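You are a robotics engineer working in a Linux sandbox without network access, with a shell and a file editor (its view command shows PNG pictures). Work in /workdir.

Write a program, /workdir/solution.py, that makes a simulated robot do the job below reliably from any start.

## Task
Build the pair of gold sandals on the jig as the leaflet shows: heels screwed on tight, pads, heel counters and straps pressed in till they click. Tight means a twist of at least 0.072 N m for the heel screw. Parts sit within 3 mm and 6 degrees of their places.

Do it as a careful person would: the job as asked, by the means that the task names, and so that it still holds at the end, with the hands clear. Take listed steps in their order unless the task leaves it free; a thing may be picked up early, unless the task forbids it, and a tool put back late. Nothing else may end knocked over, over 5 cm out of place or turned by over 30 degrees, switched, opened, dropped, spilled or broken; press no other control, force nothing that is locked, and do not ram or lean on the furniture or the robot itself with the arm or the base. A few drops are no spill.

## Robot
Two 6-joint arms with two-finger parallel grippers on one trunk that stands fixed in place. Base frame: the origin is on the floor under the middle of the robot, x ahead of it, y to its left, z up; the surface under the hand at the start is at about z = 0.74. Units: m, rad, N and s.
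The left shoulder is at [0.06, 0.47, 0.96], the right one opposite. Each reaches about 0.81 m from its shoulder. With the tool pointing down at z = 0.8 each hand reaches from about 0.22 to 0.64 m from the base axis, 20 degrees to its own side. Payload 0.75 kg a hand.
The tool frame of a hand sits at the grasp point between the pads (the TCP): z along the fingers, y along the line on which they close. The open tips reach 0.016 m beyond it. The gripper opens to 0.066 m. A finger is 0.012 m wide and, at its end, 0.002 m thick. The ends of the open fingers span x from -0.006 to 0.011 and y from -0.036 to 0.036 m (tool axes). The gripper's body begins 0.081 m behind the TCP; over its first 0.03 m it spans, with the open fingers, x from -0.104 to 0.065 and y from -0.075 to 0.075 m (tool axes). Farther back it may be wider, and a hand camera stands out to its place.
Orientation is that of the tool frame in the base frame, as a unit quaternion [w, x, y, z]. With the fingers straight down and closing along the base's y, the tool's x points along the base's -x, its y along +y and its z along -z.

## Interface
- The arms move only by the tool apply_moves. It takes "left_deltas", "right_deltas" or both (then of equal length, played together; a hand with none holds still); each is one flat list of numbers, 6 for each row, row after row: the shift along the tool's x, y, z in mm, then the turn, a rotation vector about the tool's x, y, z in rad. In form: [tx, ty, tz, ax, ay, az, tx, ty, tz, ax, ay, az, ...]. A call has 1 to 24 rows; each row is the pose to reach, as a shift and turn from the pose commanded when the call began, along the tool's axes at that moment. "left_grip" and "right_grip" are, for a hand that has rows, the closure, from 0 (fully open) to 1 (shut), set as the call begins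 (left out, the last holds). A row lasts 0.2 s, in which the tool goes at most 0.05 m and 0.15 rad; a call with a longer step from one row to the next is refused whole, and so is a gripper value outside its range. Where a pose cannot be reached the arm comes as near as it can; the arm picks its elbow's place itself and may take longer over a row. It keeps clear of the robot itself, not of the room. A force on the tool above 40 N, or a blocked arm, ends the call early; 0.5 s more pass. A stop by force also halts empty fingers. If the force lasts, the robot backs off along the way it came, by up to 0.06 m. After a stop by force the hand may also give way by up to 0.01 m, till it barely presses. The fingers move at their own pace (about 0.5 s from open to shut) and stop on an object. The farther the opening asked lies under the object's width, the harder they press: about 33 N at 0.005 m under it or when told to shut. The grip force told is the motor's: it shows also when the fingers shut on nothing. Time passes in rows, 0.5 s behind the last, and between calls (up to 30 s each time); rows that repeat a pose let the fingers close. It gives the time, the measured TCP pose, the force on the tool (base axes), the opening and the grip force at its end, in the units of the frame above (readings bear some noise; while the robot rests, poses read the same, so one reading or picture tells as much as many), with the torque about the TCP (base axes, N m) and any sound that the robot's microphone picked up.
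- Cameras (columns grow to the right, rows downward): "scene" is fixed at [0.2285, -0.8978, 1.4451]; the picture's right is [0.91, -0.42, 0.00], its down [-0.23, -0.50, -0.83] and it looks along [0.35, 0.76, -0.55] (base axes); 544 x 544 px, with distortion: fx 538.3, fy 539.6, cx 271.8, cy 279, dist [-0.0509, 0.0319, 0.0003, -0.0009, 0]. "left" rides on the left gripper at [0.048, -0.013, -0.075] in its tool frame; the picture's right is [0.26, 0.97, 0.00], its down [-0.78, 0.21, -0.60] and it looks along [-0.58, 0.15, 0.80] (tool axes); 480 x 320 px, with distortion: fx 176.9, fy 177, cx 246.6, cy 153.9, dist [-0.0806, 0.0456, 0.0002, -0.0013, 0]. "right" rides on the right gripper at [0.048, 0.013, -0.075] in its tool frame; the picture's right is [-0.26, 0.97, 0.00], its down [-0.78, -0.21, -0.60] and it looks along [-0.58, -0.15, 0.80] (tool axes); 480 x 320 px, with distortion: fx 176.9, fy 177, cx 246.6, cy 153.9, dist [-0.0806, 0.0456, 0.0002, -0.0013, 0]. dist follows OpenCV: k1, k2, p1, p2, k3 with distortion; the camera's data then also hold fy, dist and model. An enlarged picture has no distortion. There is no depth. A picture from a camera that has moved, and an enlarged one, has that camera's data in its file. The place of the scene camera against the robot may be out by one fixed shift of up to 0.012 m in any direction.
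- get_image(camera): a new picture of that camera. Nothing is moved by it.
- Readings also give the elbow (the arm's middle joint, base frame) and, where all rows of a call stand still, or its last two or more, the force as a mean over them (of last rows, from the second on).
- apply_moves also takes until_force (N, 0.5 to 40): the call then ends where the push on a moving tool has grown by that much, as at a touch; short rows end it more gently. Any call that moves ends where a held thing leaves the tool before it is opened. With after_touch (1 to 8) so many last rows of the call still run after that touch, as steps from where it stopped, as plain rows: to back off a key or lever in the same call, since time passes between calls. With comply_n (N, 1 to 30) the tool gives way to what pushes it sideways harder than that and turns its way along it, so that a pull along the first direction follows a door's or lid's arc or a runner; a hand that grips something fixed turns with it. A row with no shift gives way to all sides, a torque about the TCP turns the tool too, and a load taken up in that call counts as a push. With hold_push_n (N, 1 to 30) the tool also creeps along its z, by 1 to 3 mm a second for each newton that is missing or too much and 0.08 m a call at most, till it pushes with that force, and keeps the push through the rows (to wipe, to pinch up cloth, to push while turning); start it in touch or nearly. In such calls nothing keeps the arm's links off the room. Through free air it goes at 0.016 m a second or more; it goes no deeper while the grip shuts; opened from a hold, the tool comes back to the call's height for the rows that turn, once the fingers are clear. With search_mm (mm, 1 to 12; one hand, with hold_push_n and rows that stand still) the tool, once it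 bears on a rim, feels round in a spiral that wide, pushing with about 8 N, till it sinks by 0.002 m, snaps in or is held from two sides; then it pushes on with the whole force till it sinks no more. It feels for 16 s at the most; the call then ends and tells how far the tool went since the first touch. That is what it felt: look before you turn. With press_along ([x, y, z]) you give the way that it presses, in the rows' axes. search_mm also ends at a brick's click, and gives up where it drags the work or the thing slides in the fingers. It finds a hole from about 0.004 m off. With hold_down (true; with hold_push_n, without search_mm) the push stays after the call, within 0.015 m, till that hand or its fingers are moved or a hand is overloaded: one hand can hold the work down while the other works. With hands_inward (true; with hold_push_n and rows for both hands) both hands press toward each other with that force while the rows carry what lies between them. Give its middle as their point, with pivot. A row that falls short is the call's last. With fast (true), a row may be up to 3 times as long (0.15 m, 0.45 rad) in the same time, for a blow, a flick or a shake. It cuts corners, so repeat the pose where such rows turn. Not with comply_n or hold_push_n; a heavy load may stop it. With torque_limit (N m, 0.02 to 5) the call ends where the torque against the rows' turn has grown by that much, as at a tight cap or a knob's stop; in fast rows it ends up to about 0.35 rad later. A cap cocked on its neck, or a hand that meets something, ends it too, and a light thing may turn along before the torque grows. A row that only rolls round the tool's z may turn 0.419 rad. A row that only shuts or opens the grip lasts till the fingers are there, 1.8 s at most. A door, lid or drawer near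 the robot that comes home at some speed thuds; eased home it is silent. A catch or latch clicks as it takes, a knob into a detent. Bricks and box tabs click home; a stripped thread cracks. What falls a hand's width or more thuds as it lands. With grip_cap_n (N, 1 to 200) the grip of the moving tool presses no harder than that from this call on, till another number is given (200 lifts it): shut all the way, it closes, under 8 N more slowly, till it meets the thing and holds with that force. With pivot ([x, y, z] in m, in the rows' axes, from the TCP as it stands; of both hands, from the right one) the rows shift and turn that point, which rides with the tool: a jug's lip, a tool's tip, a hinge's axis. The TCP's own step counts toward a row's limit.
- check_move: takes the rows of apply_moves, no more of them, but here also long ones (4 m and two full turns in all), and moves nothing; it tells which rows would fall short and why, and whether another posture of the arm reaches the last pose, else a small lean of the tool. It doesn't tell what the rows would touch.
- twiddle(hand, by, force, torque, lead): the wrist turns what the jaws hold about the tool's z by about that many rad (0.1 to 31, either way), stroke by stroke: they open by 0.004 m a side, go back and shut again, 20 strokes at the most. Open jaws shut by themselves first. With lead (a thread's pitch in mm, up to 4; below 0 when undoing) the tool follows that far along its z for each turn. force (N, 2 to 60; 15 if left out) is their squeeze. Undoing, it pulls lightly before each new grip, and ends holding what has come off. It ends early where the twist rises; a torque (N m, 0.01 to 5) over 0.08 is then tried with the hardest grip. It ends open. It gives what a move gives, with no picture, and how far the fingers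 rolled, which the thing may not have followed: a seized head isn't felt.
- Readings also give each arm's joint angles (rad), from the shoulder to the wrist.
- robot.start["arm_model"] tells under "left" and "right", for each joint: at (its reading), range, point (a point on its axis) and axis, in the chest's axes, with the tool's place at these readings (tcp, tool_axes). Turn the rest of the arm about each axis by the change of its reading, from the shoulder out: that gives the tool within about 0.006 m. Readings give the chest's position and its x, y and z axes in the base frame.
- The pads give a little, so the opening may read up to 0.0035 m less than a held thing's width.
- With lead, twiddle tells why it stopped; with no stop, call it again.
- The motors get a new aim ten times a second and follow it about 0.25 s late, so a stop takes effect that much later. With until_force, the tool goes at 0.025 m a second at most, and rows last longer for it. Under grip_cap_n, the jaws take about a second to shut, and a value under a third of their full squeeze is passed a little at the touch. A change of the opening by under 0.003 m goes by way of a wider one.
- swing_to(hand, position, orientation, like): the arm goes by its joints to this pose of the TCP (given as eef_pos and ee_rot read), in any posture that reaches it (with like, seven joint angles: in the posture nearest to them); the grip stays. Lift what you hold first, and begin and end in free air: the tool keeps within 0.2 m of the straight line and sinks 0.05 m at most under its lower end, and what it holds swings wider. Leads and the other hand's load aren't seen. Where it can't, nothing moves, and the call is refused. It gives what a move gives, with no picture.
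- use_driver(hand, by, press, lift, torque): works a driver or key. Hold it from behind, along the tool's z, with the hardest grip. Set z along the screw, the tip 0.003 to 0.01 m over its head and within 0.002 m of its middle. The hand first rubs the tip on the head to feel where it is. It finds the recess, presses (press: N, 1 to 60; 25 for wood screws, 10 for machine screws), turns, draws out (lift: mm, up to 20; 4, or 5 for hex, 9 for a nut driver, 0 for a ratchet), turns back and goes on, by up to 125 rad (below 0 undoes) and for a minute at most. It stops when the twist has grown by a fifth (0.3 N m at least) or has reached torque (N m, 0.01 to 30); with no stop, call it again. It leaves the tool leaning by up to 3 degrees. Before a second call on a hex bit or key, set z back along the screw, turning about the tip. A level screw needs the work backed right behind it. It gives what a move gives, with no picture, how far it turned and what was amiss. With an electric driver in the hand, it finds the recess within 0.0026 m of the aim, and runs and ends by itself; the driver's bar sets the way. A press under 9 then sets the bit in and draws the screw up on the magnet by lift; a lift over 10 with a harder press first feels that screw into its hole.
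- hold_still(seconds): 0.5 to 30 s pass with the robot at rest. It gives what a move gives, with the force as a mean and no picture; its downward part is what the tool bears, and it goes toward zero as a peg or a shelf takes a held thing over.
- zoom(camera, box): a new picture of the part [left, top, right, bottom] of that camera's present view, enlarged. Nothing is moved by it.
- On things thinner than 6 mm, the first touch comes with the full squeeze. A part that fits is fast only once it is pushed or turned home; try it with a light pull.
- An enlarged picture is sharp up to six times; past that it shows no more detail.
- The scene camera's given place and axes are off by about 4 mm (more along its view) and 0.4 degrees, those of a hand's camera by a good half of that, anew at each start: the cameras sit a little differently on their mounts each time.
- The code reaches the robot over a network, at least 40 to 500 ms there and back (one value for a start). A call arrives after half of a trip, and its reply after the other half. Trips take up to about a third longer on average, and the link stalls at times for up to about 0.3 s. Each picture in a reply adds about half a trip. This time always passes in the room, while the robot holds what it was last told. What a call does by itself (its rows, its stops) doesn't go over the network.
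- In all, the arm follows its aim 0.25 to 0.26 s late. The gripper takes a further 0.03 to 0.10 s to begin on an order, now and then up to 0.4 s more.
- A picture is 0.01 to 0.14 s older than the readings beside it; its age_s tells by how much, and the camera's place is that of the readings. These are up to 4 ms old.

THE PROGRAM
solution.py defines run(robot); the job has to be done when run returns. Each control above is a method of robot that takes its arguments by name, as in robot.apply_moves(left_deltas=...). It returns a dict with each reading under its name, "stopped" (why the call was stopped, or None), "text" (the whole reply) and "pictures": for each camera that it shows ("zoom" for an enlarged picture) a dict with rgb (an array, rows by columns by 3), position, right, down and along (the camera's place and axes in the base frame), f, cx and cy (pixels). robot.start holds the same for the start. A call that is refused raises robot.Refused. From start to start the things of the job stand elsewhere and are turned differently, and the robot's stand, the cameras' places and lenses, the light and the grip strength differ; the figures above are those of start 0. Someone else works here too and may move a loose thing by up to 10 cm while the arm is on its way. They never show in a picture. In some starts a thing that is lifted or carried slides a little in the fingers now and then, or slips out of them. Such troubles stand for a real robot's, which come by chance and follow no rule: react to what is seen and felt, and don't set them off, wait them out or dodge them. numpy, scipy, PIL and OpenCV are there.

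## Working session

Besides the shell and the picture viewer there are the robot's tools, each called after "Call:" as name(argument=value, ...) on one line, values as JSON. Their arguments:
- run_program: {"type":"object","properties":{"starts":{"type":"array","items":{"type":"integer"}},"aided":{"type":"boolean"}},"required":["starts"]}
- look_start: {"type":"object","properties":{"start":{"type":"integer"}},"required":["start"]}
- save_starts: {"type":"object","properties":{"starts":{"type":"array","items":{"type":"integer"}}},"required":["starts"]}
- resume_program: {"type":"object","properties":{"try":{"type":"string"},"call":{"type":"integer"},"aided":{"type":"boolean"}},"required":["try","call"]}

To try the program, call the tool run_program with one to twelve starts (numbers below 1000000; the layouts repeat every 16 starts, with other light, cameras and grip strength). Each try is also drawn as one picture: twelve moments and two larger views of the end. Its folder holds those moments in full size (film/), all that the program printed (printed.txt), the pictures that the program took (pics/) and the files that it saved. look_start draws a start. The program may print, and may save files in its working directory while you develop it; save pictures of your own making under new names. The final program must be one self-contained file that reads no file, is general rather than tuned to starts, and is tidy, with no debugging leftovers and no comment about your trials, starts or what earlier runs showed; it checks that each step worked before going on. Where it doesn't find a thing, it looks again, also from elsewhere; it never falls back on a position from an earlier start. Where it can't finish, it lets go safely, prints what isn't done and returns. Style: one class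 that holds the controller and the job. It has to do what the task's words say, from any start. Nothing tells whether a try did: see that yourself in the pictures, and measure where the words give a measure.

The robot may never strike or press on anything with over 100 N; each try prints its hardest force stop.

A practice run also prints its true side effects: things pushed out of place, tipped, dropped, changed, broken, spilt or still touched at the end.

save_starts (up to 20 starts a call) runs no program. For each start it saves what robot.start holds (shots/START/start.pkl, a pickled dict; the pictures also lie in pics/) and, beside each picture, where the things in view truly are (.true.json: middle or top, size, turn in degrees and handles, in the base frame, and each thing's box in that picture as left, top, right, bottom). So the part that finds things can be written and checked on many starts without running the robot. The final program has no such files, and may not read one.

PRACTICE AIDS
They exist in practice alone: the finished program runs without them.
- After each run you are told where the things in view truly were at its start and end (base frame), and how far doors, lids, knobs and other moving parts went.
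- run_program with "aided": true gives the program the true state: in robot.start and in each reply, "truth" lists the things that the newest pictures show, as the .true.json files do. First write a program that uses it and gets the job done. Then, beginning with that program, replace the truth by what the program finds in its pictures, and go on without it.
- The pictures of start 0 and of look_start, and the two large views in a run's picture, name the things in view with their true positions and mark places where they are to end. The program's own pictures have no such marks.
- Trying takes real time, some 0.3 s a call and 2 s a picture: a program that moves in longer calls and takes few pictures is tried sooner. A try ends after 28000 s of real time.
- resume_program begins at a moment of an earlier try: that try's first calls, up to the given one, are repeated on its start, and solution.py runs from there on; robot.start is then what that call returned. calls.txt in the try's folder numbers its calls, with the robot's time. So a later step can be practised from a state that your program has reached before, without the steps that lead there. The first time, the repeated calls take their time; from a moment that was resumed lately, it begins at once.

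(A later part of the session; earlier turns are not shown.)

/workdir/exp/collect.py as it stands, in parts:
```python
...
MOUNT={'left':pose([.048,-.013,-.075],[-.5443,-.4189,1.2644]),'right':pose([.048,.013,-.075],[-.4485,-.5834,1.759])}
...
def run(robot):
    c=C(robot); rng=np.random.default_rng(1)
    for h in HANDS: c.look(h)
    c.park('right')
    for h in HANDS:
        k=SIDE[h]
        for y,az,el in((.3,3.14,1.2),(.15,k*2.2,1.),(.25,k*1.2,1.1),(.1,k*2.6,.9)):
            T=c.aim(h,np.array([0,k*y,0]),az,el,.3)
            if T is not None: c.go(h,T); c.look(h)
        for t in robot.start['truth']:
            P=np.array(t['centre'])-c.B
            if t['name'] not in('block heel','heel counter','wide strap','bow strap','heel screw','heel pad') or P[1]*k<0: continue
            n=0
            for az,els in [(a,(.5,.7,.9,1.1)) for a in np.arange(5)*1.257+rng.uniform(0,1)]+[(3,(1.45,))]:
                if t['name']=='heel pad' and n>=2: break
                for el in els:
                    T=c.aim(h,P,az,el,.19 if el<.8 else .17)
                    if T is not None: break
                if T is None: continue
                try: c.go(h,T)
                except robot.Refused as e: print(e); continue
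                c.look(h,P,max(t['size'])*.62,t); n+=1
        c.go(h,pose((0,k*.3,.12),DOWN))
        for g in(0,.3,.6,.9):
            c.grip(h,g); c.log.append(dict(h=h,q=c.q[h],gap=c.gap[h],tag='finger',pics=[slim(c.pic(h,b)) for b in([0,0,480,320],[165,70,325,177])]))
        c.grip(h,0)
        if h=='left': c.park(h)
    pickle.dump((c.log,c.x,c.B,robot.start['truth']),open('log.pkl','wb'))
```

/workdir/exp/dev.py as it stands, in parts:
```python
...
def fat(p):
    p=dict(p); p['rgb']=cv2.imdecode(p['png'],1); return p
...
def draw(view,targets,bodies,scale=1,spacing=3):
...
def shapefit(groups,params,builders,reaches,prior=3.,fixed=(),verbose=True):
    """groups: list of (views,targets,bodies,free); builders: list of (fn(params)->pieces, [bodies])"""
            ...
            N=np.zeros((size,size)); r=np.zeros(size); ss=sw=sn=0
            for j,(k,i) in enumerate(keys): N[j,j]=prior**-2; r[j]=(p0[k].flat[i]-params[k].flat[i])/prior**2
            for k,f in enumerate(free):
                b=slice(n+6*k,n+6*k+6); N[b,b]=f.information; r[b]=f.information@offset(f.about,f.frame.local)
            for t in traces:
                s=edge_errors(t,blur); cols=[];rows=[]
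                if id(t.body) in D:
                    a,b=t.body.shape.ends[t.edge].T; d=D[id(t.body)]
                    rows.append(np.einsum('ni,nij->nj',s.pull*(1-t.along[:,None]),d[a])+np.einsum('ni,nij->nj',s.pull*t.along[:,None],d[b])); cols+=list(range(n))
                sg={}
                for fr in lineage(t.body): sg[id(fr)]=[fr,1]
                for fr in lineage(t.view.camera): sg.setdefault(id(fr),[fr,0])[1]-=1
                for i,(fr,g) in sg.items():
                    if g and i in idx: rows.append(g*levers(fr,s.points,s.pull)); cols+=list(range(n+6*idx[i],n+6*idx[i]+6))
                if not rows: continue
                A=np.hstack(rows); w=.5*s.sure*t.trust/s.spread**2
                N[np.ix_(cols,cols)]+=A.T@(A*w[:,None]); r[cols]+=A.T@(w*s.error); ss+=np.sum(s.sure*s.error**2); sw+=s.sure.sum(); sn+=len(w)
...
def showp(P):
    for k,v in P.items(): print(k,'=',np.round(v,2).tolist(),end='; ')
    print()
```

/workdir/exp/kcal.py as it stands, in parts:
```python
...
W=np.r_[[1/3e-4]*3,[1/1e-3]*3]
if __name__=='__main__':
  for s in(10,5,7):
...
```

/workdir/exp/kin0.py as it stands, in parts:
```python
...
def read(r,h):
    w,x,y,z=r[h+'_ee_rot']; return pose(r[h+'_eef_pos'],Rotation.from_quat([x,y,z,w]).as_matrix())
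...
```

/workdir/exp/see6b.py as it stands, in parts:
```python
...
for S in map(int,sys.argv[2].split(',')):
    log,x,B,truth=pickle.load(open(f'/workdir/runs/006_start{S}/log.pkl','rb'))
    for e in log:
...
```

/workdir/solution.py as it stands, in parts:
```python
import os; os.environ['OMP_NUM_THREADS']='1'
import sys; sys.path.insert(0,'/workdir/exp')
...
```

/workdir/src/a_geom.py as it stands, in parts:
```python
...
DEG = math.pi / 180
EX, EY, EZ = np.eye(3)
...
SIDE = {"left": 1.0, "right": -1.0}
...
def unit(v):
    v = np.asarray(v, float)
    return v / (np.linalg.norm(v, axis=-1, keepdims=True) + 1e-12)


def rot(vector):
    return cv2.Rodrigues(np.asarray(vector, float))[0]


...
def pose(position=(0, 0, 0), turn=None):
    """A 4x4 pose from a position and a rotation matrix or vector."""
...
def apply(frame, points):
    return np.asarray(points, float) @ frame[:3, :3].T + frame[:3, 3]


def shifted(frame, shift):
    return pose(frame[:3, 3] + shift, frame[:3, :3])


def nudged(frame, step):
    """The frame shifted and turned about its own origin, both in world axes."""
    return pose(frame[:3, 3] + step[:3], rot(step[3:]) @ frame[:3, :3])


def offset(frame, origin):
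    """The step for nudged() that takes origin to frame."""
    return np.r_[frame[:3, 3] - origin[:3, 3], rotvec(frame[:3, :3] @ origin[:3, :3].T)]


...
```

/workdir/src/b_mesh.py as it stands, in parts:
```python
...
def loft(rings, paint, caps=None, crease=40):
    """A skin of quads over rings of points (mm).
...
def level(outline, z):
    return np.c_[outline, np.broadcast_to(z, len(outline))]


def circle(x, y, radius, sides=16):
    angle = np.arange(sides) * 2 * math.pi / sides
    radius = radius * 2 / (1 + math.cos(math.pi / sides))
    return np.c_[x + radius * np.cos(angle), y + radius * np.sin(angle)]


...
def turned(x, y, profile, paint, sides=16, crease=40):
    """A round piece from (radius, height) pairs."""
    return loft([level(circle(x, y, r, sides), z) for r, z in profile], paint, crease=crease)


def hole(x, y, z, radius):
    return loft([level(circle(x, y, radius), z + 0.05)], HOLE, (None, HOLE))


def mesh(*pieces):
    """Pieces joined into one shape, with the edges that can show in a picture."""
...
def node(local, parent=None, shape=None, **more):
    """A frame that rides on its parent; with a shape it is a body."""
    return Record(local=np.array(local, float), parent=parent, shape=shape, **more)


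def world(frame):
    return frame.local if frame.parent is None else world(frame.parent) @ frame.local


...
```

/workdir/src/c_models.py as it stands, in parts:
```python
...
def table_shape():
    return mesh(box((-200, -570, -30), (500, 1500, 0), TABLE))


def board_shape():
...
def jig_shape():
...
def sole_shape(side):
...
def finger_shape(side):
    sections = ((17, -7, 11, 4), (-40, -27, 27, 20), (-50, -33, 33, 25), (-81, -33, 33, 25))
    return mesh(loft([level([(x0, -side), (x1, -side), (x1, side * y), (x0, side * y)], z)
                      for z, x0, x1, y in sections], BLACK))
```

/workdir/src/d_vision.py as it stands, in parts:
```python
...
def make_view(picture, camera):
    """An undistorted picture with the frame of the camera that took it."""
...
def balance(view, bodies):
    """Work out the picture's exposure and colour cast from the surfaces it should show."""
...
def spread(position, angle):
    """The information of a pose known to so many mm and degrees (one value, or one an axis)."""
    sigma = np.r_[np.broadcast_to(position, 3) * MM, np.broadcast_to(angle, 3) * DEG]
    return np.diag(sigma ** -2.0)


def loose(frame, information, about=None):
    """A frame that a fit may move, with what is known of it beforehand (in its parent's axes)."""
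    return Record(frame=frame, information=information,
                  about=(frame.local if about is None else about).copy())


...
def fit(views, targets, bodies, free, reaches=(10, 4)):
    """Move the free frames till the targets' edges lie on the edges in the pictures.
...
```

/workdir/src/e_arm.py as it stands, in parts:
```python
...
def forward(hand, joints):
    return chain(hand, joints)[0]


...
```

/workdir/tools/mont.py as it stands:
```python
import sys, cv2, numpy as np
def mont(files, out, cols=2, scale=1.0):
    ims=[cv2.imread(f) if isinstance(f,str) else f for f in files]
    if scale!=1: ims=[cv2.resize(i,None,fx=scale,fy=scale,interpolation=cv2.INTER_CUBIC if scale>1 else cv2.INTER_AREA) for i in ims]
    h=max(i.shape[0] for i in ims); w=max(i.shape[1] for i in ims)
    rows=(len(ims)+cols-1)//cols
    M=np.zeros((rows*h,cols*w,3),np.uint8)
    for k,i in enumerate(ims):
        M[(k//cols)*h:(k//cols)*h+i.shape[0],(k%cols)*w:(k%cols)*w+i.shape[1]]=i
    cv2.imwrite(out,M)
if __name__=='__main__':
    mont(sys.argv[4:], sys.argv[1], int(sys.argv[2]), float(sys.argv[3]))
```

View /workdir/tmp/a.png

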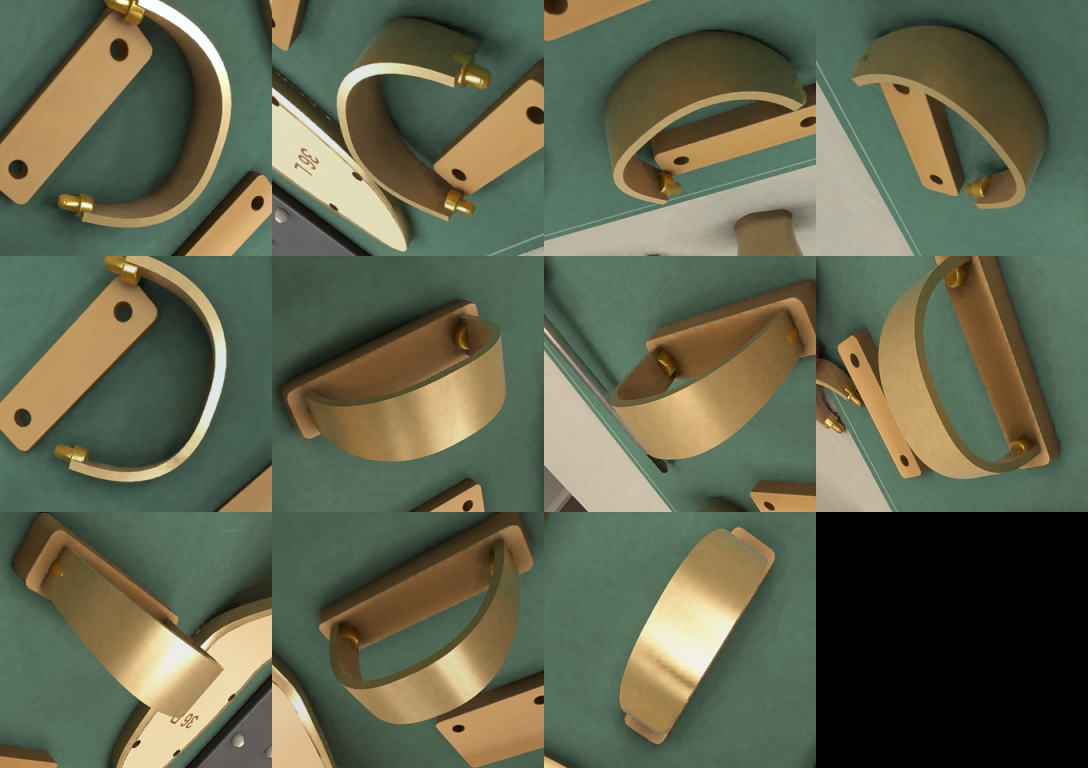

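View /workdir/tmp/b.png

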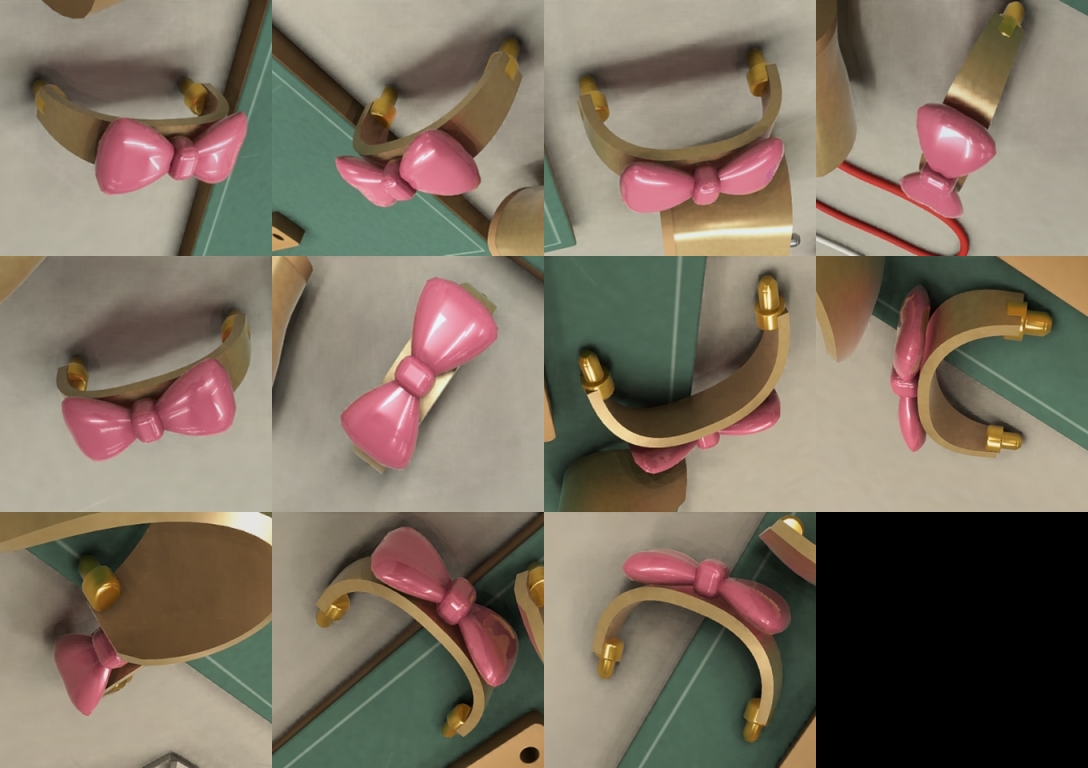

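View /workdir/tmp/c.png

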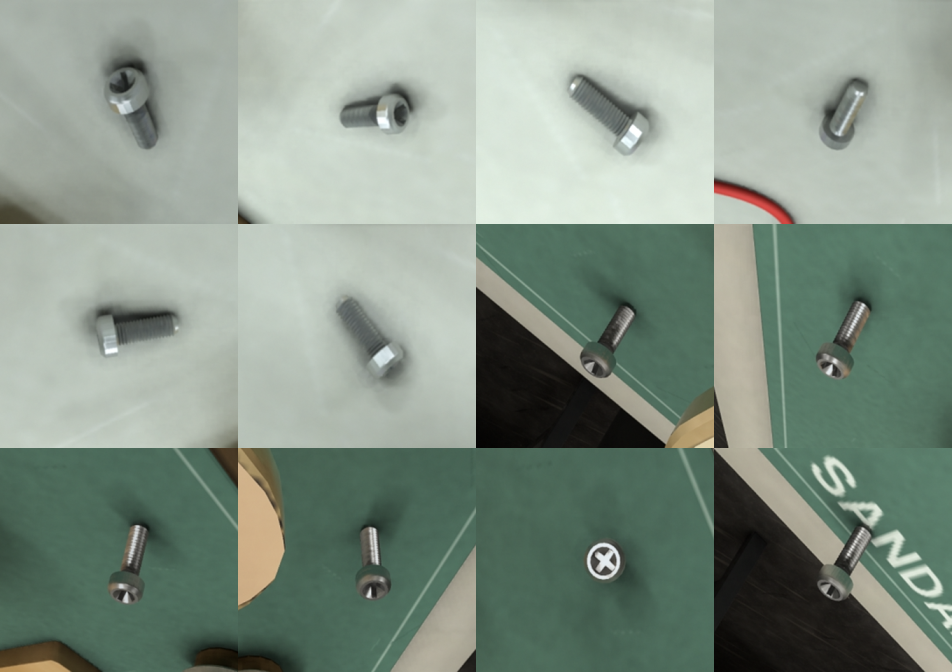

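View /workdir/tmp/d.png

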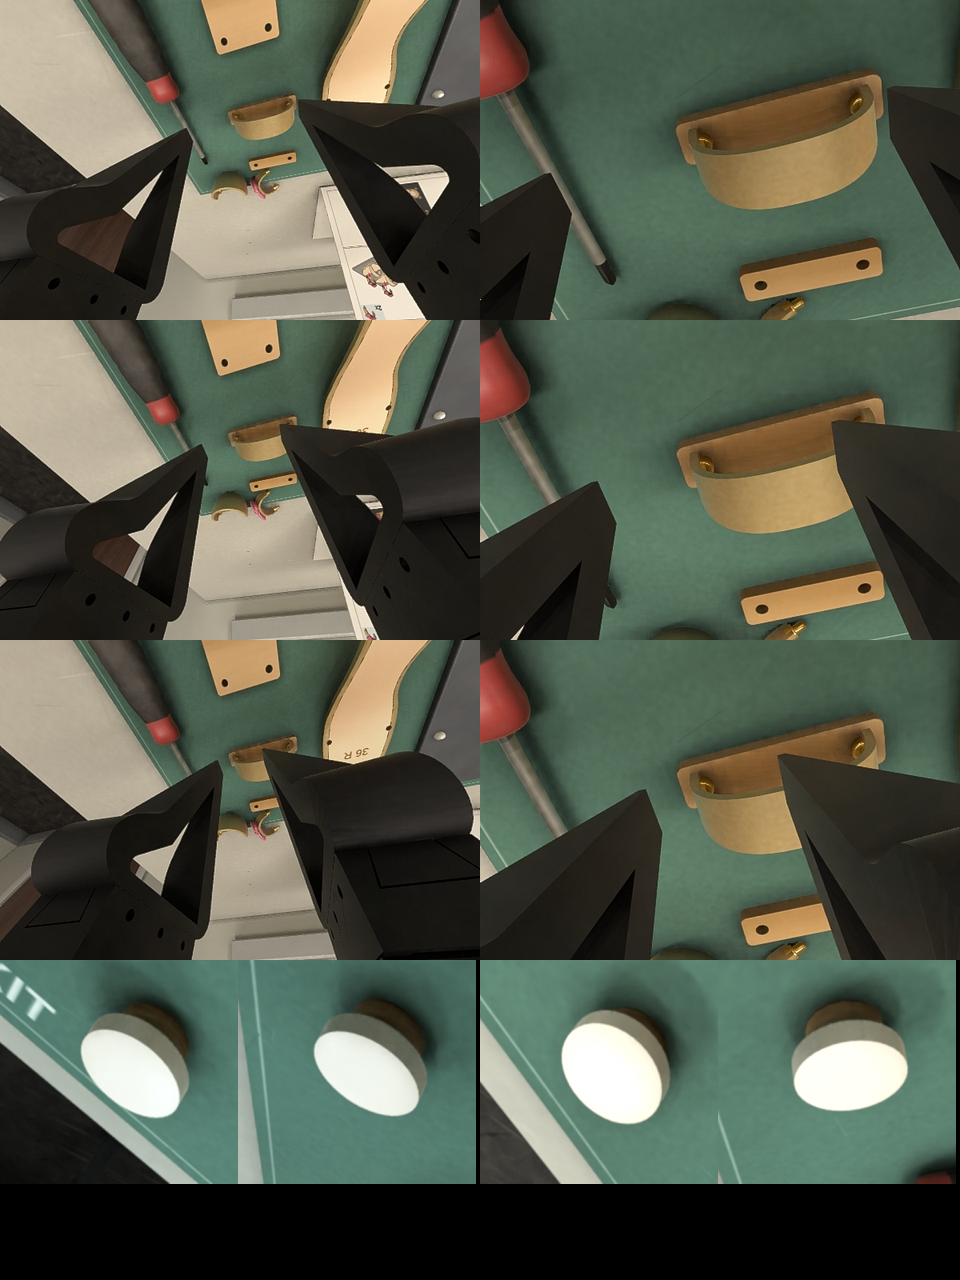

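```bash
cd /workdir/exp && cat > m_parts.py <<'E'
import os; os.environ['OMP_NUM_THREADS']='1'
from dev import *
from c_models import *
from e_arm import *
from collect import MOUNT
import collections
def heel(P):
    z=np.r_[0,P['lift'],11,18,25,32,39,P['h']]
    rings=[]
    for r,h in zip(P['r'],z):
        a=math.acos(P['flat']/23); ang=np.linspace(a,2*math.pi-a,30)
        rings.append(level(np.c_[np.cos(ang),np.sin(ang)]*r,h))
    return [loft(rings,[WOOD]+[GOLD]*6,(TAN,TAN),50),turned(P['dx'],0,[(P['dr'],P['h']),(P['dr'],P['h']+P['dh'][0]),(P['dr2'],P['h']+P['dh'][1])],STEEL,12,70),hole(0,0,P['h'],P['hr'])]
def peg(x,y,P):
    r,r2,l,l2,R,h,h0=P['peg']
    return turned(x,y,[(r2,-l),(r,-l2),(r,h0),(R,h0),(R,h)],BRASS,12,60)
def counter(P):
    k=np.linspace(-1,1,29); n=len(P['top']); kn=np.r_[0,.25,.5,.7,.85,1]
    S=lambda v,kn=kn:CubicSpline(np.r_[-kn[:0:-1],kn],np.r_[v[:0:-1],v])(k)
    top=S(P['top']); k3=np.array([0,.4,.75,1]); R=[S(P[n],k3) for n in('r0','r1','r2')]
    rings=[]
    for i,a in enumerate(math.pi+k*P['span']*2*DEG):
        u=np.linspace(0,1,5); r=R[0][i]+R[1][i]*4*u*(1-u)+R[2][i]*u
        r=np.r_[r,r[::-1]-P['t']]; z=P['z0']+np.r_[u,u[::-1]]*(top[i]-P['z0'])
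        rings.append(np.c_[r*math.cos(a),r*math.sin(a),z])
    return [loft(rings,np.array([[GOLD]*5+[TAN]*4+[GOLD]]),(GOLD,GOLD))]+[peg(7,s*P['py'],P) for s in(1,-1)]
def arch(P):
    kn=np.linspace(0,1,len(P['r'])); k=np.linspace(-1,1,25)
    S=lambda v:CubicSpline(np.linspace(-1,1,2*len(v)-1),np.r_[v[:0:-1],v])
    a=k*math.pi/2; r=S(P['r'])(k); dr=S(P['r'])(k,1)*2/math.pi; w=S(P['w'])(k)
    o=np.c_[r*np.sin(a),r*np.cos(a)+P['z0']]; n=unit(np.c_[r*np.sin(a)-dr*np.cos(a),r*np.cos(a)+dr*np.sin(a)]); i=o-n*P['t']
    rings=np.stack([np.c_[w,o],np.c_[-w,o],np.c_[-w,i],np.c_[w,i]],1)
    return [loft(rings,np.array([[GOLD,GOLD,TAN,GOLD]]),(GOLD,GOLD))]+[peg(0,s*P['py'],P) for s in(1,-1)]
def bow(P):
    out=arch(P); c=circle(0,0,1,12)
    y=np.r_[2.5,7,12,17,P['end']-1.5,P['end']]
    for s in(1,-1): out.append(loft([np.c_[c[:,0]*w,s*(v-P['curve']*c[:,0]**2*v/20),z+c[:,1]*t] for v,w,t,z in zip(y,P['bw'],P['bt'],P['bz'])],PINK,crease=85))
    w,t,z,l=P['knot']
    out.append(loft([np.c_[c[:,0]*w*f,np.full(12,v*l),z+c[:,1]*t*f] for v,f in((-1,.7),(-.55,1),(.55,1),(1,.7))],PINK,crease=85))
    return out
def screw(P):
    r=P['r'];z=P['z']
    return [turned(0,0,[(r[0],-z[0]),(r[1],-z[1]),(r[1],0),(r[2],0),(r[2],z[2]),(r[3],z[3])],STEEL,16,70)]
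def pad(P): return [turned(0,0,[(P['r'][0],0),(P['r'][0],P['h'][0]),(P['r'][1],P['h'][1])],WHITE,32,30)]
PEG=[2.2,1.3,6,4.3,3.5,5,0]
MODELS={'block heel':(heel,dict(r=[18,18,17.8,18,19.3,21,22.4,23],lift=4,h=45,flat=20,dx=14,dr=2.2,dr2=1.3,dh=[3.3,5],hr=2.5)),
 'heel counter':(counter,dict(top=[42,41,36,29,22,15],r0=[25,25,25,25.5],r1=[1.5,1.5,1,.3],r2=[1,1,1,.5],span=58,t=3,z0=0,py=20.5,peg=PEG)),
 'wide strap':(arch,dict(r=[42,42.3,42.3,41,38.3,36,34.3],w=[11,10.5,9,7.5],t=3,z0=0,py=30.5,peg=PEG)),
 'bow strap':(bow,dict(r=[27,27.6,29,30,29.5,28.7,28.3],w=[7,6.6,5.8,5],t=3,z0=0,py=24.5,peg=PEG,end=22,curve=1,bw=[2.5,6.5,9.5,11,9,5],bt=[2,3,3.5,3.3,2,.8],bz=[30,30,30,30,30,30],knot=[4.5,4,30,3.5])),
 'heel screw':(screw,dict(r=[1.6,2.45,4.5,3.3],z=[14,13,3.5,5])),
 'heel pad':(pad,dict(r=[14.5,13.8],h=[7,8]))}
def load(name):
    fs=[finger_shape(k) for k in(1,-1)]
    table=node(np.eye(4),shape=table_shape()); T=[node(np.eye(4),shape=board_shape()),node(np.eye(4),shape=jig_shape())]+[node(pose((-.076,k*.18,.009)),shape=sole_shape(k)) for k in(1,-1)]
    for S in (9,6,12):
        log,X,B,truth=pickle.load(open(f'/workdir/runs/006_start{S}/log.pkl','rb'))
        d=collections.defaultdict(list)
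        for e in log:
            if isinstance(e['tag'],dict) and e['tag']['name']==name: d[tuple(e['tag']['centre'])].append(e)
        for c,es in d.items():
            views=[];free=[]
            for e in es:
                h=e['h'];x=X[h]; cam=node(shifted(forward(h,e['q']+x[:6]),np.array([.06,.47*SIDE[h],.96])-B+x[12:15])@nudged(MOUNT[h],x[6:12]))
                v=make_view(fat(e['pics'][1]),cam); views.append(v); free.append(loose(cam,spread(.3,.06)))
            yield S,np.array(c)-B,es[0]['tag'],views,free,[table]+T
if __name__=='__main__':
    name=sys.argv[1]; fn,P=MODELS[name]; P={k:np.array(v,float) for k,v in P.items()}
    f=f'/workdir/tmp/{name}.pkl'
    if len(sys.argv)>2: P=pickle.load(open(f,'rb'))[0]
    m=mesh(*fn(P)); groups=[]
    for S,c,t,views,free,bodies in load(name):
        b=node(np.eye(4),shape=m); bodies=bodies+[b]; best=None
        for d in ([0] if t['tilt']<2 else np.arange(4)*90 if name not in('block heel','heel screw') else np.arange(12)*30):
          for yw in ([0] if t['tilt']<30 or name in('block heel','heel screw') else [0,90,180,270]):
            R=rot(EZ*(t['yaw']+90+yw)*DEG)@rot(rot(EZ*d*DEG)@EX*t['tilt']*DEG); b.local=pose(c-R@m.middle,R)
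            if best is None:
                for v in views: balance(v,bodies)
            r=fit(views,[b],bodies,[loose(b,spread(3,10))],(24,12,6))
            if best is None or r.share[0]>best[0]: best=(r.share[0],b.local.copy(),d,yw)
        b.local=best[1]; print(S,c*1000,t['yaw'],t['tilt'],'share %.2f'%best[0],best[2:],'centre err',(apply(b.local,m.middle)-c)*1000,'up',b.local[2,:3])
        if best[0]>.4: groups.append((views,[b],bodies,free+[loose(b,spread(3,5))]))
    tr=shapefit(groups,P,[(fn,[g[1][0] for g in groups])],(12,8,6,4,4),prior=2.)
    showp(P); m=groups[0][1][0].shape; print('bbox',m.points.min(0)*1000,m.points.max(0)*1000)
    for g in groups: print('low %.2f'%(apply(g[1][0].local,m.points)[:,2].min()*1000),g[1][0].local[2,:3],end='; ')
    pickle.dump((P,[g[1][0].local for g in groups]),open(f,'wb'))
    ims=[draw(v,g[1],g[2])[:,70:410] for g in groups for v in g[0]]
    mont([ims[i] for i in np.linspace(0,len(ims)-1,8).astype(int)],f'/workdir/tmp/{name.replace(" ","_")}.png',4,.8)
E
(python m_parts.py 'block heel' > ../tmp/o1.txt; python m_parts.py 'wide strap' >> ../tmp/o1.txt;  python m_parts.py 'heel screw' >> ../tmp/o1.txt ) 2>&1 & (python m_parts.py 'heel counter'; python m_parts.py 'bow strap'; python m_parts.py 'heel pad'); wait; cat ../tmp/o1.txt
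```

```text
9 [-81. 500.  20.] -147.0 89 share 0.54 (np.int64(270), 0) centre err [ 0.44 -0.02 -1.27] up [0.98 0.18 0.02]
9 [ 143. -358.   30.] -94.0 11 share 0.50 (np.int64(270), 0) centre err [0.22 0.24 1.93] up [ 0.29 -0.01  0.96]
6 [175. 505.  20.] -173.0 89 share 0.55 (np.int64(270), 0) centre err [ 0.93  0.54 -0.84] up [ 0.98 -0.19  0.03]
6 [ 192. -311.   21.] 153.0 90 share 0.52 (np.int64(270), 0) centre err [ 0.57 -0.11 -1.39] up [ 0.97 -0.23 -0.  ]
12 [-105.  349.   30.] 150.0 11 share 0.51 (np.int64(270), 0) centre err [-0.48 -0.1   1.34] up [ 0.28 -0.    0.96]
12 [  13. -296.   30.] 105.0 11 share 0.52 (np.int64(270), 0) centre err [0.76 0.2  0.37] up [0.23 0.   0.97]
reach 12 rms 1.797 sure 0.520 n 13092
reach 8 rms 1.492 sure 0.439 n 12910
reach 6 rms 1.284 sure 0.410 n 12676
reach 4 rms 1.141 sure 0.380 n 12759
reach 4 rms 1.149 sure 0.374 n 12845
top = [40.83, 39.42, 35.14, 30.02, 24.88, 20.27]; r0 = [24.5, 24.6, 24.34, 25.22]; r1 = [-2.1, 2.56, 4.8, 1.63]; r2 = [-1.71, -1.28, 0.6, 1.03]; span = 57.59; t = 2.82; z0 = -1.52; py = 20.29; peg = [1.54, 1.31, 6.62, 3.41, 2.68, 4.43, -1.07]; 
bbox [-24.5  -29.39  -6.62] [11.64 29.39 40.83]
low 1.86 [0.98 0.22 0.01]; low 10.01 [ 0.27 -0.    0.96]; low 2.04 [ 0.97 -0.24 -0.03]; low 3.37 [ 0.95 -0.3  -0.06]; low 8.81 [ 0.27 -0.    0.96]; low 8.99 [ 0.26 -0.    0.97]; 9 [ 91. 461.  20.] 86.0 0 share 0.58 (0, 0) centre err [ 0.24 -0.27 -1.28] up [ 0. -0.  1.]
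9 [ 169. -305.   13.] 11.0 72 share 0.56 (np.int64(270), 0) centre err [-0.22  0.33 -0.24] up [0.92 0.18 0.34]
6 [120. 339.  29.] 127.0 0 share 0.61 (0, 0) centre err [ 0.09 -0.38 -1.07] up [ 0.01 -0.    1.  ]
6 [ -43. -336.   29.] -178.0 0 share 0.54 (0, 0) centre err [ 0.24 -0.2  -1.15] up [ 0.01 -0.01  1.  ]
12 [205. 322.  20.] 166.0 0 share 0.64 (0, 0) centre err [ 0.14 -0.24 -0.89] up [ 0.   -0.01  1.  ]
12 [ 157. -272.   16.] -23.0 75 share 0.57 (np.int64(90), 180) centre err [0.7  1.13 0.04] up [-0.96  0.02  0.26]
reach 12 rms 1.685 sure 0.465 n 9855
reach 8 rms 1.573 sure 0.268 n 9539
reach 6 rms 1.326 sure 0.227 n 9509
reach 4 rms 1.183 sure 0.201 n 9352
reach 4 rms 1.173 sure 0.199 n 9149
r = [31.3, 32.27, 32.3, 32.25, 28.5, 29.45, 31.14]; w = [10.63, 9.46, 7.31, 7.42]; t = 3.12; z0 = -3.43; py = 26.08; peg = [-0.43, 2.42, 4.13, 3.74, 0.68, 5.26, 1.32]; end = 20.74; curve = 3.62; bw = [2.08, 8.44, 13.26, 13.53, 5.52, 3.66]; bt = [-0.07, 4.73, 0.38, 4.61, 2.49, 1.47]; bz = [32.23, 27.94, 29.01, 28.67, 30.2, 29.49]; knot = [2.87, 4.04, 31.82, 1.73]; 
bbox [-13.76 -31.14  -4.13] [13.76 31.14 35.93]
low 0.65 [ 0.04 -0.    1.  ]; low -6.44 [0.94 0.16 0.3 ]; low 10.39 [ 0.04 -0.    1.  ]; low 10.16 [ 0.03 -0.01  1.  ]; low 1.41 [0.   0.03 1.  ]; low 1.50 [-0.96  0.03  0.28]; 9 [-125.  285.   21.] -90.0 0 share 0.59 (0, 0) centre err [-0.09 -0.42 -0.75] up [0.   0.02 1.  ]
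9 [-125. -285.   21.] -90.0 0 share 0.66 (0, 0) centre err [-0.64 -0.55 -1.07] up [0.04 0.09 1.  ]
6 [-125.  285.   21.] -90.0 0 share 0.72 (0, 0) centre err [-0.18 -0.45 -0.43] up [0.06 0.07 1.  ]
6 [-125. -285.   21.] -90.0 0 share 0.68 (0, 0) centre err [-0.24 -0.44 -0.72] up [0.03 0.09 1.  ]
12 [-125.  285.   21.] -90.0 0 share 0.65 (0, 0) centre err [-0.8  -0.3  -0.69] up [0.07 0.05 1.  ]
12 [-125. -285.   21.] -90.0 0 share 0.71 (0, 0) centre err [-0.09 -0.15 -0.43] up [0.04 0.09 1.  ]
reach 12 rms 0.538 sure 0.679 n 2891
reach 8 rms 0.313 sure 0.801 n 2142
reach 6 rms 0.316 sure 0.723 n 3424
reach 4 rms 0.268 sure 0.800 n 2745
reach 4 rms 0.271 sure 0.800 n 2740
r = [14.44, 14.51]; h = [5.28, 5.35]; 
bbox [-14.55 -14.55   0.  ] [14.55 14.55  5.35]
low 17.90 [-0. -0.  1.]; low 17.12 [ 0. -0.  1.]; low 17.61 [ 0. -0.  1.]; low 17.47 [ 0. -0.  1.]; low 17.84 [-0. -0.  1.]; low 17.77 [-0. -0.  1.]; 9 [150. 478.  20.] 179.0 82 share 0.61 (np.int64(270), 0) centre err [ 0.03 -0.27  0.55] up [0.97 0.2  0.16]
9 [242. 277.  25.] 72.0 0 share 0.65 (0, 0) centre err [ 0.07 -0.91  0.27] up [-0.02 -0.01  1.  ]
6 [-51. 464.  25.] -179.0 0 share 0.65 (0, 0) centre err [-0.3  -0.09  0.12] up [0.   0.02 1.  ]
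6 [ 93. 506.  25.] -64.0 0 share 0.56 (0, 0) centre err [ 0.2  -0.17  0.23] up [0.   0.01 1.  ]
12 [-82. 483.  25.] -102.0 0 share 0.65 (0, 0) centre err [0.67 0.53 0.26] up [-0.01 -0.03  1.  ]
12 [  1. 464.  20.] -157.0 81 share 0.71 (np.int64(270), 0) centre err [0.28 0.06 0.17] up [0.98 0.13 0.16]
reach 12 rms 0.886 sure 0.756 n 10915
reach 8 rms 0.680 sure 0.759 n 11028
reach 6 rms 0.622 sure 0.754 n 11063
reach 4 rms 0.591 sure 0.745 n 11081
reach 4 rms 0.580 sure 0.746 n 11099
r = [18.22, 18.07, 17.42, 18.33, 20.26, 21.81, 22.92, 23.98]; lift = 4.08; h = 44.72; flat = 19.67; dx = 14.15; dr = 2.43; dr2 = 0.51; dh = [3.55, 5.62]; hr = 2.59; 
bbox [-23.88 -23.95   0.  ] [20.5  23.95 50.34]
low -0.00 [0.91 0.38 0.15]; low 0.24 [0. 0. 1.]; low 0.23 [0. 0. 1.]; low 0.40 [0. 0. 1.]; low 0.27 [ 0. -0.  1.]; low -0.12 [0.98 0.13 0.15]; 9 [ 98. 270.  20.] -61.0 89 share 0.64 (np.int64(270), 0) centre err [ 0.23 -0.85 -0.35] up [ 1.   -0.03  0.02]
9 [  40. -285.   35.] -90.0 0 share 0.71 (0, 0) centre err [ 0.38  0.79 -0.51] up [ 0.02 -0.04  1.  ]
6 [-28. 375.  33.] 53.0 0 share 0.65 (0, 0) centre err [-0.15  0.42  0.01] up [0.02 0.01 1.  ]
6 [  55. -297.   33.] 158.0 0 share 0.66 (0, 0) centre err [0.55 0.14 0.35] up [-0.01 -0.01  1.  ]
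12 [ 64. 280.  33.] -88.0 0 share 0.65 (0, 0) centre err [-0.03  0.15  0.17] up [ 0. -0.  1.]
12 [ 181. -369.   15.] -20.0 77 share 0.66 (np.int64(90), 180) centre err [-0.06 -0.09 -0.41] up [-0.96 -0.14  0.23]
reach 12 rms 1.209 sure 0.718 n 9991
reach 8 rms 0.972 sure 0.690 n 9910
reach 6 rms 0.875 sure 0.655 n 9996
reach 4 rms 0.776 sure 0.607 n 9920
reach 4 rms 0.770 sure 0.594 n 9801
r = [41.41, 41.91, 41.71, 39.86, 36.96, 35.03, 33.64]; w = [11.14, 10.27, 9.43, 7.44]; t = 3.14; z0 = -1.31; py = 30.61; peg = [3.12, 2.09, 6.91, -4.39, 3.99, 3.1, -1.36]; 
bbox [-11.14 -34.67  -6.91] [11.14 34.67 40.1 ]
low 8.71 [ 1.   -0.04  0.02]; low 11.25 [0.02 0.   1.  ]; low 9.68 [0. 0. 1.]; low 9.90 [0.   0.01 1.  ]; low 9.90 [-0.01  0.    1.  ]; low -0.62 [-0.97 -0.12  0.23]; 9 [-140.  216.   18.] 115.0 0 share 0.92 (0, 0) centre err [ 0.07 -0.15  1.28] up [-0.01 -0.01  1.  ]
9 [-158.  386.   18.] 28.0 0 share 0.92 (0, 0) centre err [ 0.06 -0.03  0.92] up [0. 0. 1.]
6 [-124.  342.   18.] -14.0 0 share 0.73 (0, 0) centre err [-0.16  0.19  0.79] up [0.02 0.   1.  ]
6 [  5. 309.  18.] 162.0 0 share 0.90 (0, 0) centre err [ 0.02 -0.22  1.11] up [-0.01  0.    1.  ]
12 [ 61. 496.   3.] -16.0 80 share 0.69 (np.int64(60), 0) centre err [ 0.78 -0.87 -0.68] up [-0.84  0.54  0.07]
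reach 12 rms 2.389 sure 0.421 n 2252
reach 8 rms 1.528 sure 0.231 n 2525
reach 6 rms 1.233 sure 0.242 n 2987
reach 4 rms 1.124 sure 0.239 n 2947
reach 4 rms 1.128 sure 0.235 n 2990
r = [1.23, 6.16, 7.45, 1.11]; z = [14.07, 13.42, 0.12, 4.26]; 
bbox [ -7.52  -7.52 -14.07] [7.52 7.52 4.26]
low 10.87 [-0.12  0.01  0.99]; low 10.54 [-0.04 -0.07  1.  ]; low 9.91 [ 0.09 -0.07  0.99]; low 10.90 [0.05 0.09 0.99]; low -5.44 [-0.84  0.52  0.12]; 
```

```bash
cd /workdir/exp && python - <<'E'
s=open('dev.py').read()
s=s.replace("rows.append(np.einsum('ni,nij->nj',s.pull*(1-t.along[:,None]),d[a])+np.einsum('ni,nij->nj',s.pull*t.along[:,None],d[b]))","pl=s.pull@world(t.body)[:3,:3]; rows.append(np.einsum('ni,nij->nj',pl*(1-t.along[:,None]),d[a])+np.einsum('ni,nij->nj',pl*t.along[:,None],d[b]))")
open('dev.py','w').write(s)
s=open('m_parts.py').read()
s=s.replace("print(S,c*1000,t['yaw'],t['tilt'],'share %.2f'%best[0],best[2:],'centre err',(apply(b.local,m.middle)-c)*1000,'up',b.local[2,:3])","").replace("(12,8,6,4,4),prior=2.)","(12,8,6,6,4),prior=2.,verbose=False); shapefit(groups,P,[(fn,[g[1][0] for g in groups])],(4,),prior=2.)")
open('m_parts.py','w').write(s)
E
(python m_parts.py 'block heel' > ../tmp/o1.txt; python m_parts.py 'wide strap' >> ../tmp/o1.txt;  python m_parts.py 'heel screw' >> ../tmp/o1.txt ) 2>&1 & (python m_parts.py 'heel counter'; python m_parts.py 'bow strap'; python m_parts.py 'heel pad'); wait; cat ../tmp/o1.txt; cd ../tmp; python ../tools/mont.py a.png 1 1 heel_counter.png bow_strap.png
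```

```text
reach 4 rms 0.547 sure 0.732 n 13054
top = [41.73, 39.79, 34.78, 29.19, 24.24, 16.1]; r0 = [27.38, 26.1, 25.24, 27.03]; r1 = [1.41, 1.54, 1.45, 1.56]; r2 = [0.75, 0.72, 0.68, 0.65]; span = 58.71; t = 3.04; z0 = -0.3; py = 20.48; peg = [2.39, 1.52, 6.66, 5.16, 3.86, 4.26, -0.24]; 
bbox [-29.16 -27.08  -6.66] [13.31 27.08 41.73]
low -0.98 [0.97 0.25 0.03]; low 9.57 [ 0.2  -0.    0.98]; low -0.58 [ 0.97 -0.25  0.02]; low 0.12 [ 0.95 -0.32 -0.01]; low 8.94 [ 0.19 -0.    0.98]; low 8.92 [0.19 0.   0.98]; reach 4 rms 0.600 sure 0.689 n 9898
r = [24.82, 25.44, 26.78, 28.12, 28.79, 28.51, 28.01]; w = [7.0, 6.77, 5.59, 4.14]; t = 3.24; z0 = 2.09; py = 24.5; peg = [2.35, 1.47, 5.07, 3.54, 3.83, 5.88, 1.28]; end = 23.0; curve = 0.79; bw = [3.14, 6.09, 8.73, 10.55, 10.38, 7.55]; bt = [1.03, 3.33, 4.44, 4.38, 2.63, 1.54]; bz = [30.91, 30.25, 29.61, 28.87, 27.93, 27.28]; knot = [5.13, 4.9, 30.87, 3.46]; 
bbox [-10.73 -28.4   -5.07] [10.73 28.4  35.85]
low -0.16 [ 0. -0.  1.]; low 0.76 [0.93 0.17 0.31]; low 9.23 [0. 0. 1.]; low 9.13 [0. 0. 1.]; low 0.02 [ 0. -0.  1.]; low 9.09 [-0.97  0.    0.26]; reach 4 rms 0.270 sure 0.800 n 2738
r = [14.44, 14.51]; h = [5.27, 5.35]; 
bbox [-14.55 -14.55   0.  ] [14.55 14.55  5.35]
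low 17.91 [-0. -0.  1.]; low 17.12 [ 0. -0.  1.]; low 17.61 [ 0. -0.  1.]; low 17.47 [ 0. -0.  1.]; low 17.85 [-0. -0.  1.]; low 17.77 [-0. -0.  1.]; reach 4 rms 0.476 sure 0.754 n 11072
r = [17.99, 17.95, 17.74, 18.41, 20.35, 21.87, 22.93, 24.0]; lift = 4.08; h = 44.99; flat = 19.51; dx = 14.0; dr = 2.46; dr2 = 1.45; dh = [3.41, 4.94]; hr = 2.61; 
bbox [-23.91 -23.96   0.  ] [20.36 23.96 49.93]
low -0.10 [0.91 0.38 0.15]; low -0.09 [-0.  0.  1.]; low -0.07 [-0.  0.  1.]; low 0.14 [-0.  0.  1.]; low -0.11 [-0. -0.  1.]; low -0.03 [0.98 0.13 0.15]; reach 4 rms 0.364 sure 0.755 n 9967
r = [40.56, 41.06, 40.98, 39.42, 37.0, 34.94, 34.09]; w = [11.06, 10.35, 8.3, 6.62]; t = 3.2; z0 = 1.32; py = 30.49; peg = [2.38, 1.38, 6.17, 4.51, 3.81, 4.82, 0.25]; 
bbox [-11.06 -34.37  -6.17] [11.06 34.37 41.88]
low 9.00 [ 1.   -0.04  0.01]; low 10.48 [ 0. -0.  1.]; low 8.86 [-0. -0.  1.]; low 9.18 [0. 0. 1.]; low 9.07 [-0. -0.  1.]; low 0.27 [-0.97 -0.13  0.22]; reach 4 rms 0.705 sure 0.700 n 2228
r = [2.22, 2.38, 4.47, 3.79]; z = [13.93, 9.63, 2.89, 3.88]; 
bbox [ -4.51  -4.51 -13.93] [4.51 4.51 3.88]
low 10.36 [-0.01 -0.01  1.  ]; low 10.09 [ 0.01 -0.01  1.  ]; low 9.84 [ 0.01 -0.    1.  ]; low 10.18 [-0.01  0.01  1.  ]; low -1.53 [-0.89  0.44  0.14]; 
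```

View /workdir/tmp/a.png

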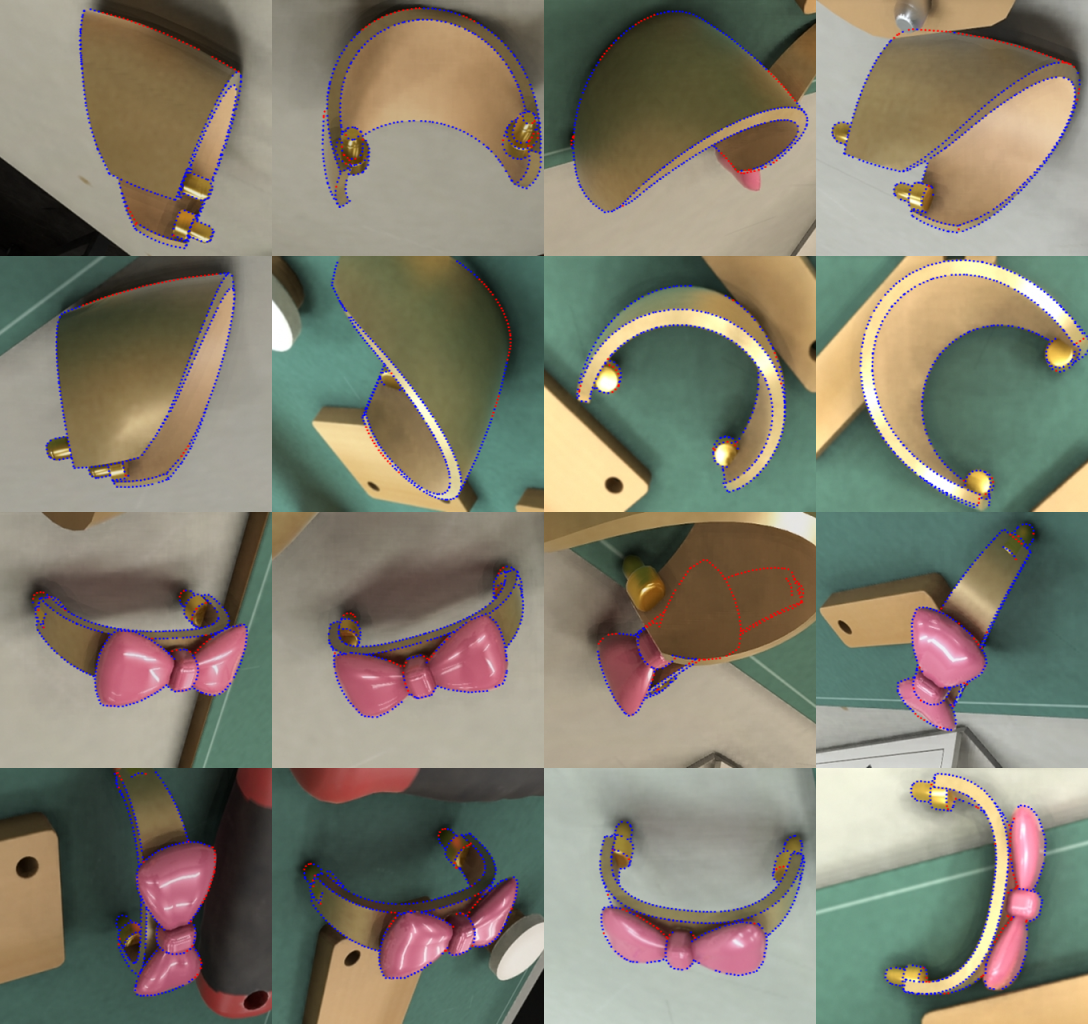

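```bash
cd /workdir/exp && cat > m_fing.py <<'E'
import os; os.environ['OMP_NUM_THREADS']='1'
from dev import *
from collect import MOUNT
def finger(side):
    def f(P):
        rings=[]
        for u in(0,1):
            g=lambda k:P[k][u]
            rings.append(level([(g('x0'),side*g('y0')),(g('x1'),side*g('y0')),(g('x3'),side*g('y1')),(g('x2'),side*g('y1'))],P['tip'] if u==0 else -22))
        return [loft(rings,BLACK,(BLACK,None))]
    return f
P=dict(x0=[-2.5,-15],x1=[9.5,18],x2=[-2.5,-8],x3=[9.5,12],y0=[0,1],y1=[2,20],tip=16)
fns=[finger(k) for k in(1,-1)]; P={k:np.array(v,float) for k,v in P.items()}
groups=[];bs=[[],[]];ms=[]
for S in (9,6,12):
    log,X,B,truth=pickle.load(open(f'/workdir/runs/006_start{S}/log.pkl','rb'))
    for h in HANDS:
        cam=node(nudged(MOUNT[h],X[h][6:12])); fr=loose(cam,spread((1.5,1.5,.7),.2)); ms.append((h,cam,X[h][6:12]))
        for e in log:
            if e['tag']=='finger' and e['h']==h:
                b=[node(pose((0,k*e['gap']/2,0)),shape=mesh(*f(P))) for k,f in zip((1,-1),fns)]
                for l,x in zip(bs,b): l.append(x)
                vs=[make_view(fat(p),cam) for p in e['pics']]
                groups.append((vs,b,b,[fr]))
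shapefit(groups,P,list(zip(fns,bs)),(24,16,12,8,6,4,4),prior=4.)
showp(P)
for h,c,x in ms: print(h,offset(c.local,MOUNT[h])*1000,x*1000)
ims=[draw(v,g[1],g[2]) for g in (groups[4],groups[6],groups[11]) for v in g[0]]
mont(ims,'/workdir/tmp/a.png',2,1)
E
python m_fing.py
```

```text
reach 24 rms 2.017 sure 0.620 n 8414
reach 16 rms 1.586 sure 0.653 n 8290
reach 12 rms 1.348 sure 0.620 n 8118
reach 8 rms 1.000 sure 0.604 n 8007
reach 6 rms 0.813 sure 0.603 n 7784
reach 4 rms 0.672 sure 0.581 n 7526
reach 4 rms 0.663 sure 0.577 n 7646
x0 = [-2.23, -12.98]; x1 = [8.18, 14.73]; x2 = [-2.5, -8.0]; x3 = [7.55, 15.23]; y0 = [0.04, 2.99]; y1 = [2.58, 15.54]; tip = 11.84; 
left [-0.14  2.46 -4.   -1.27 -4.41 -1.79] [-0.02  2.2   0.43 -3.6  -0.74 -0.09]
right [-1.46 -0.15 -5.24 -1.83 -2.74 -0.1 ] [-1.2   0.17 -0.38 -0.06  1.6   0.1 ]
left [ 0.67  0.86 -7.21  2.42  0.1   0.68] [ 0.45  0.55 -2.54  0.77  5.18 -0.09]
right [-0.65  0.82 -3.82  3.78 -1.14 -0.4 ] [-0.79  0.89  0.64  5.92  3.28 -0.09]
left [-1.44 -1.29 -5.31  8.75  1.75 -1.04] [-1.63 -1.72 -1.25  5.39  6.77  0.5 ]
right [-1.3  -1.98 -5.04 -0.87 -7.84  1.63] [-1.28 -1.94 -0.88  1.02 -3.01  0.31]
```

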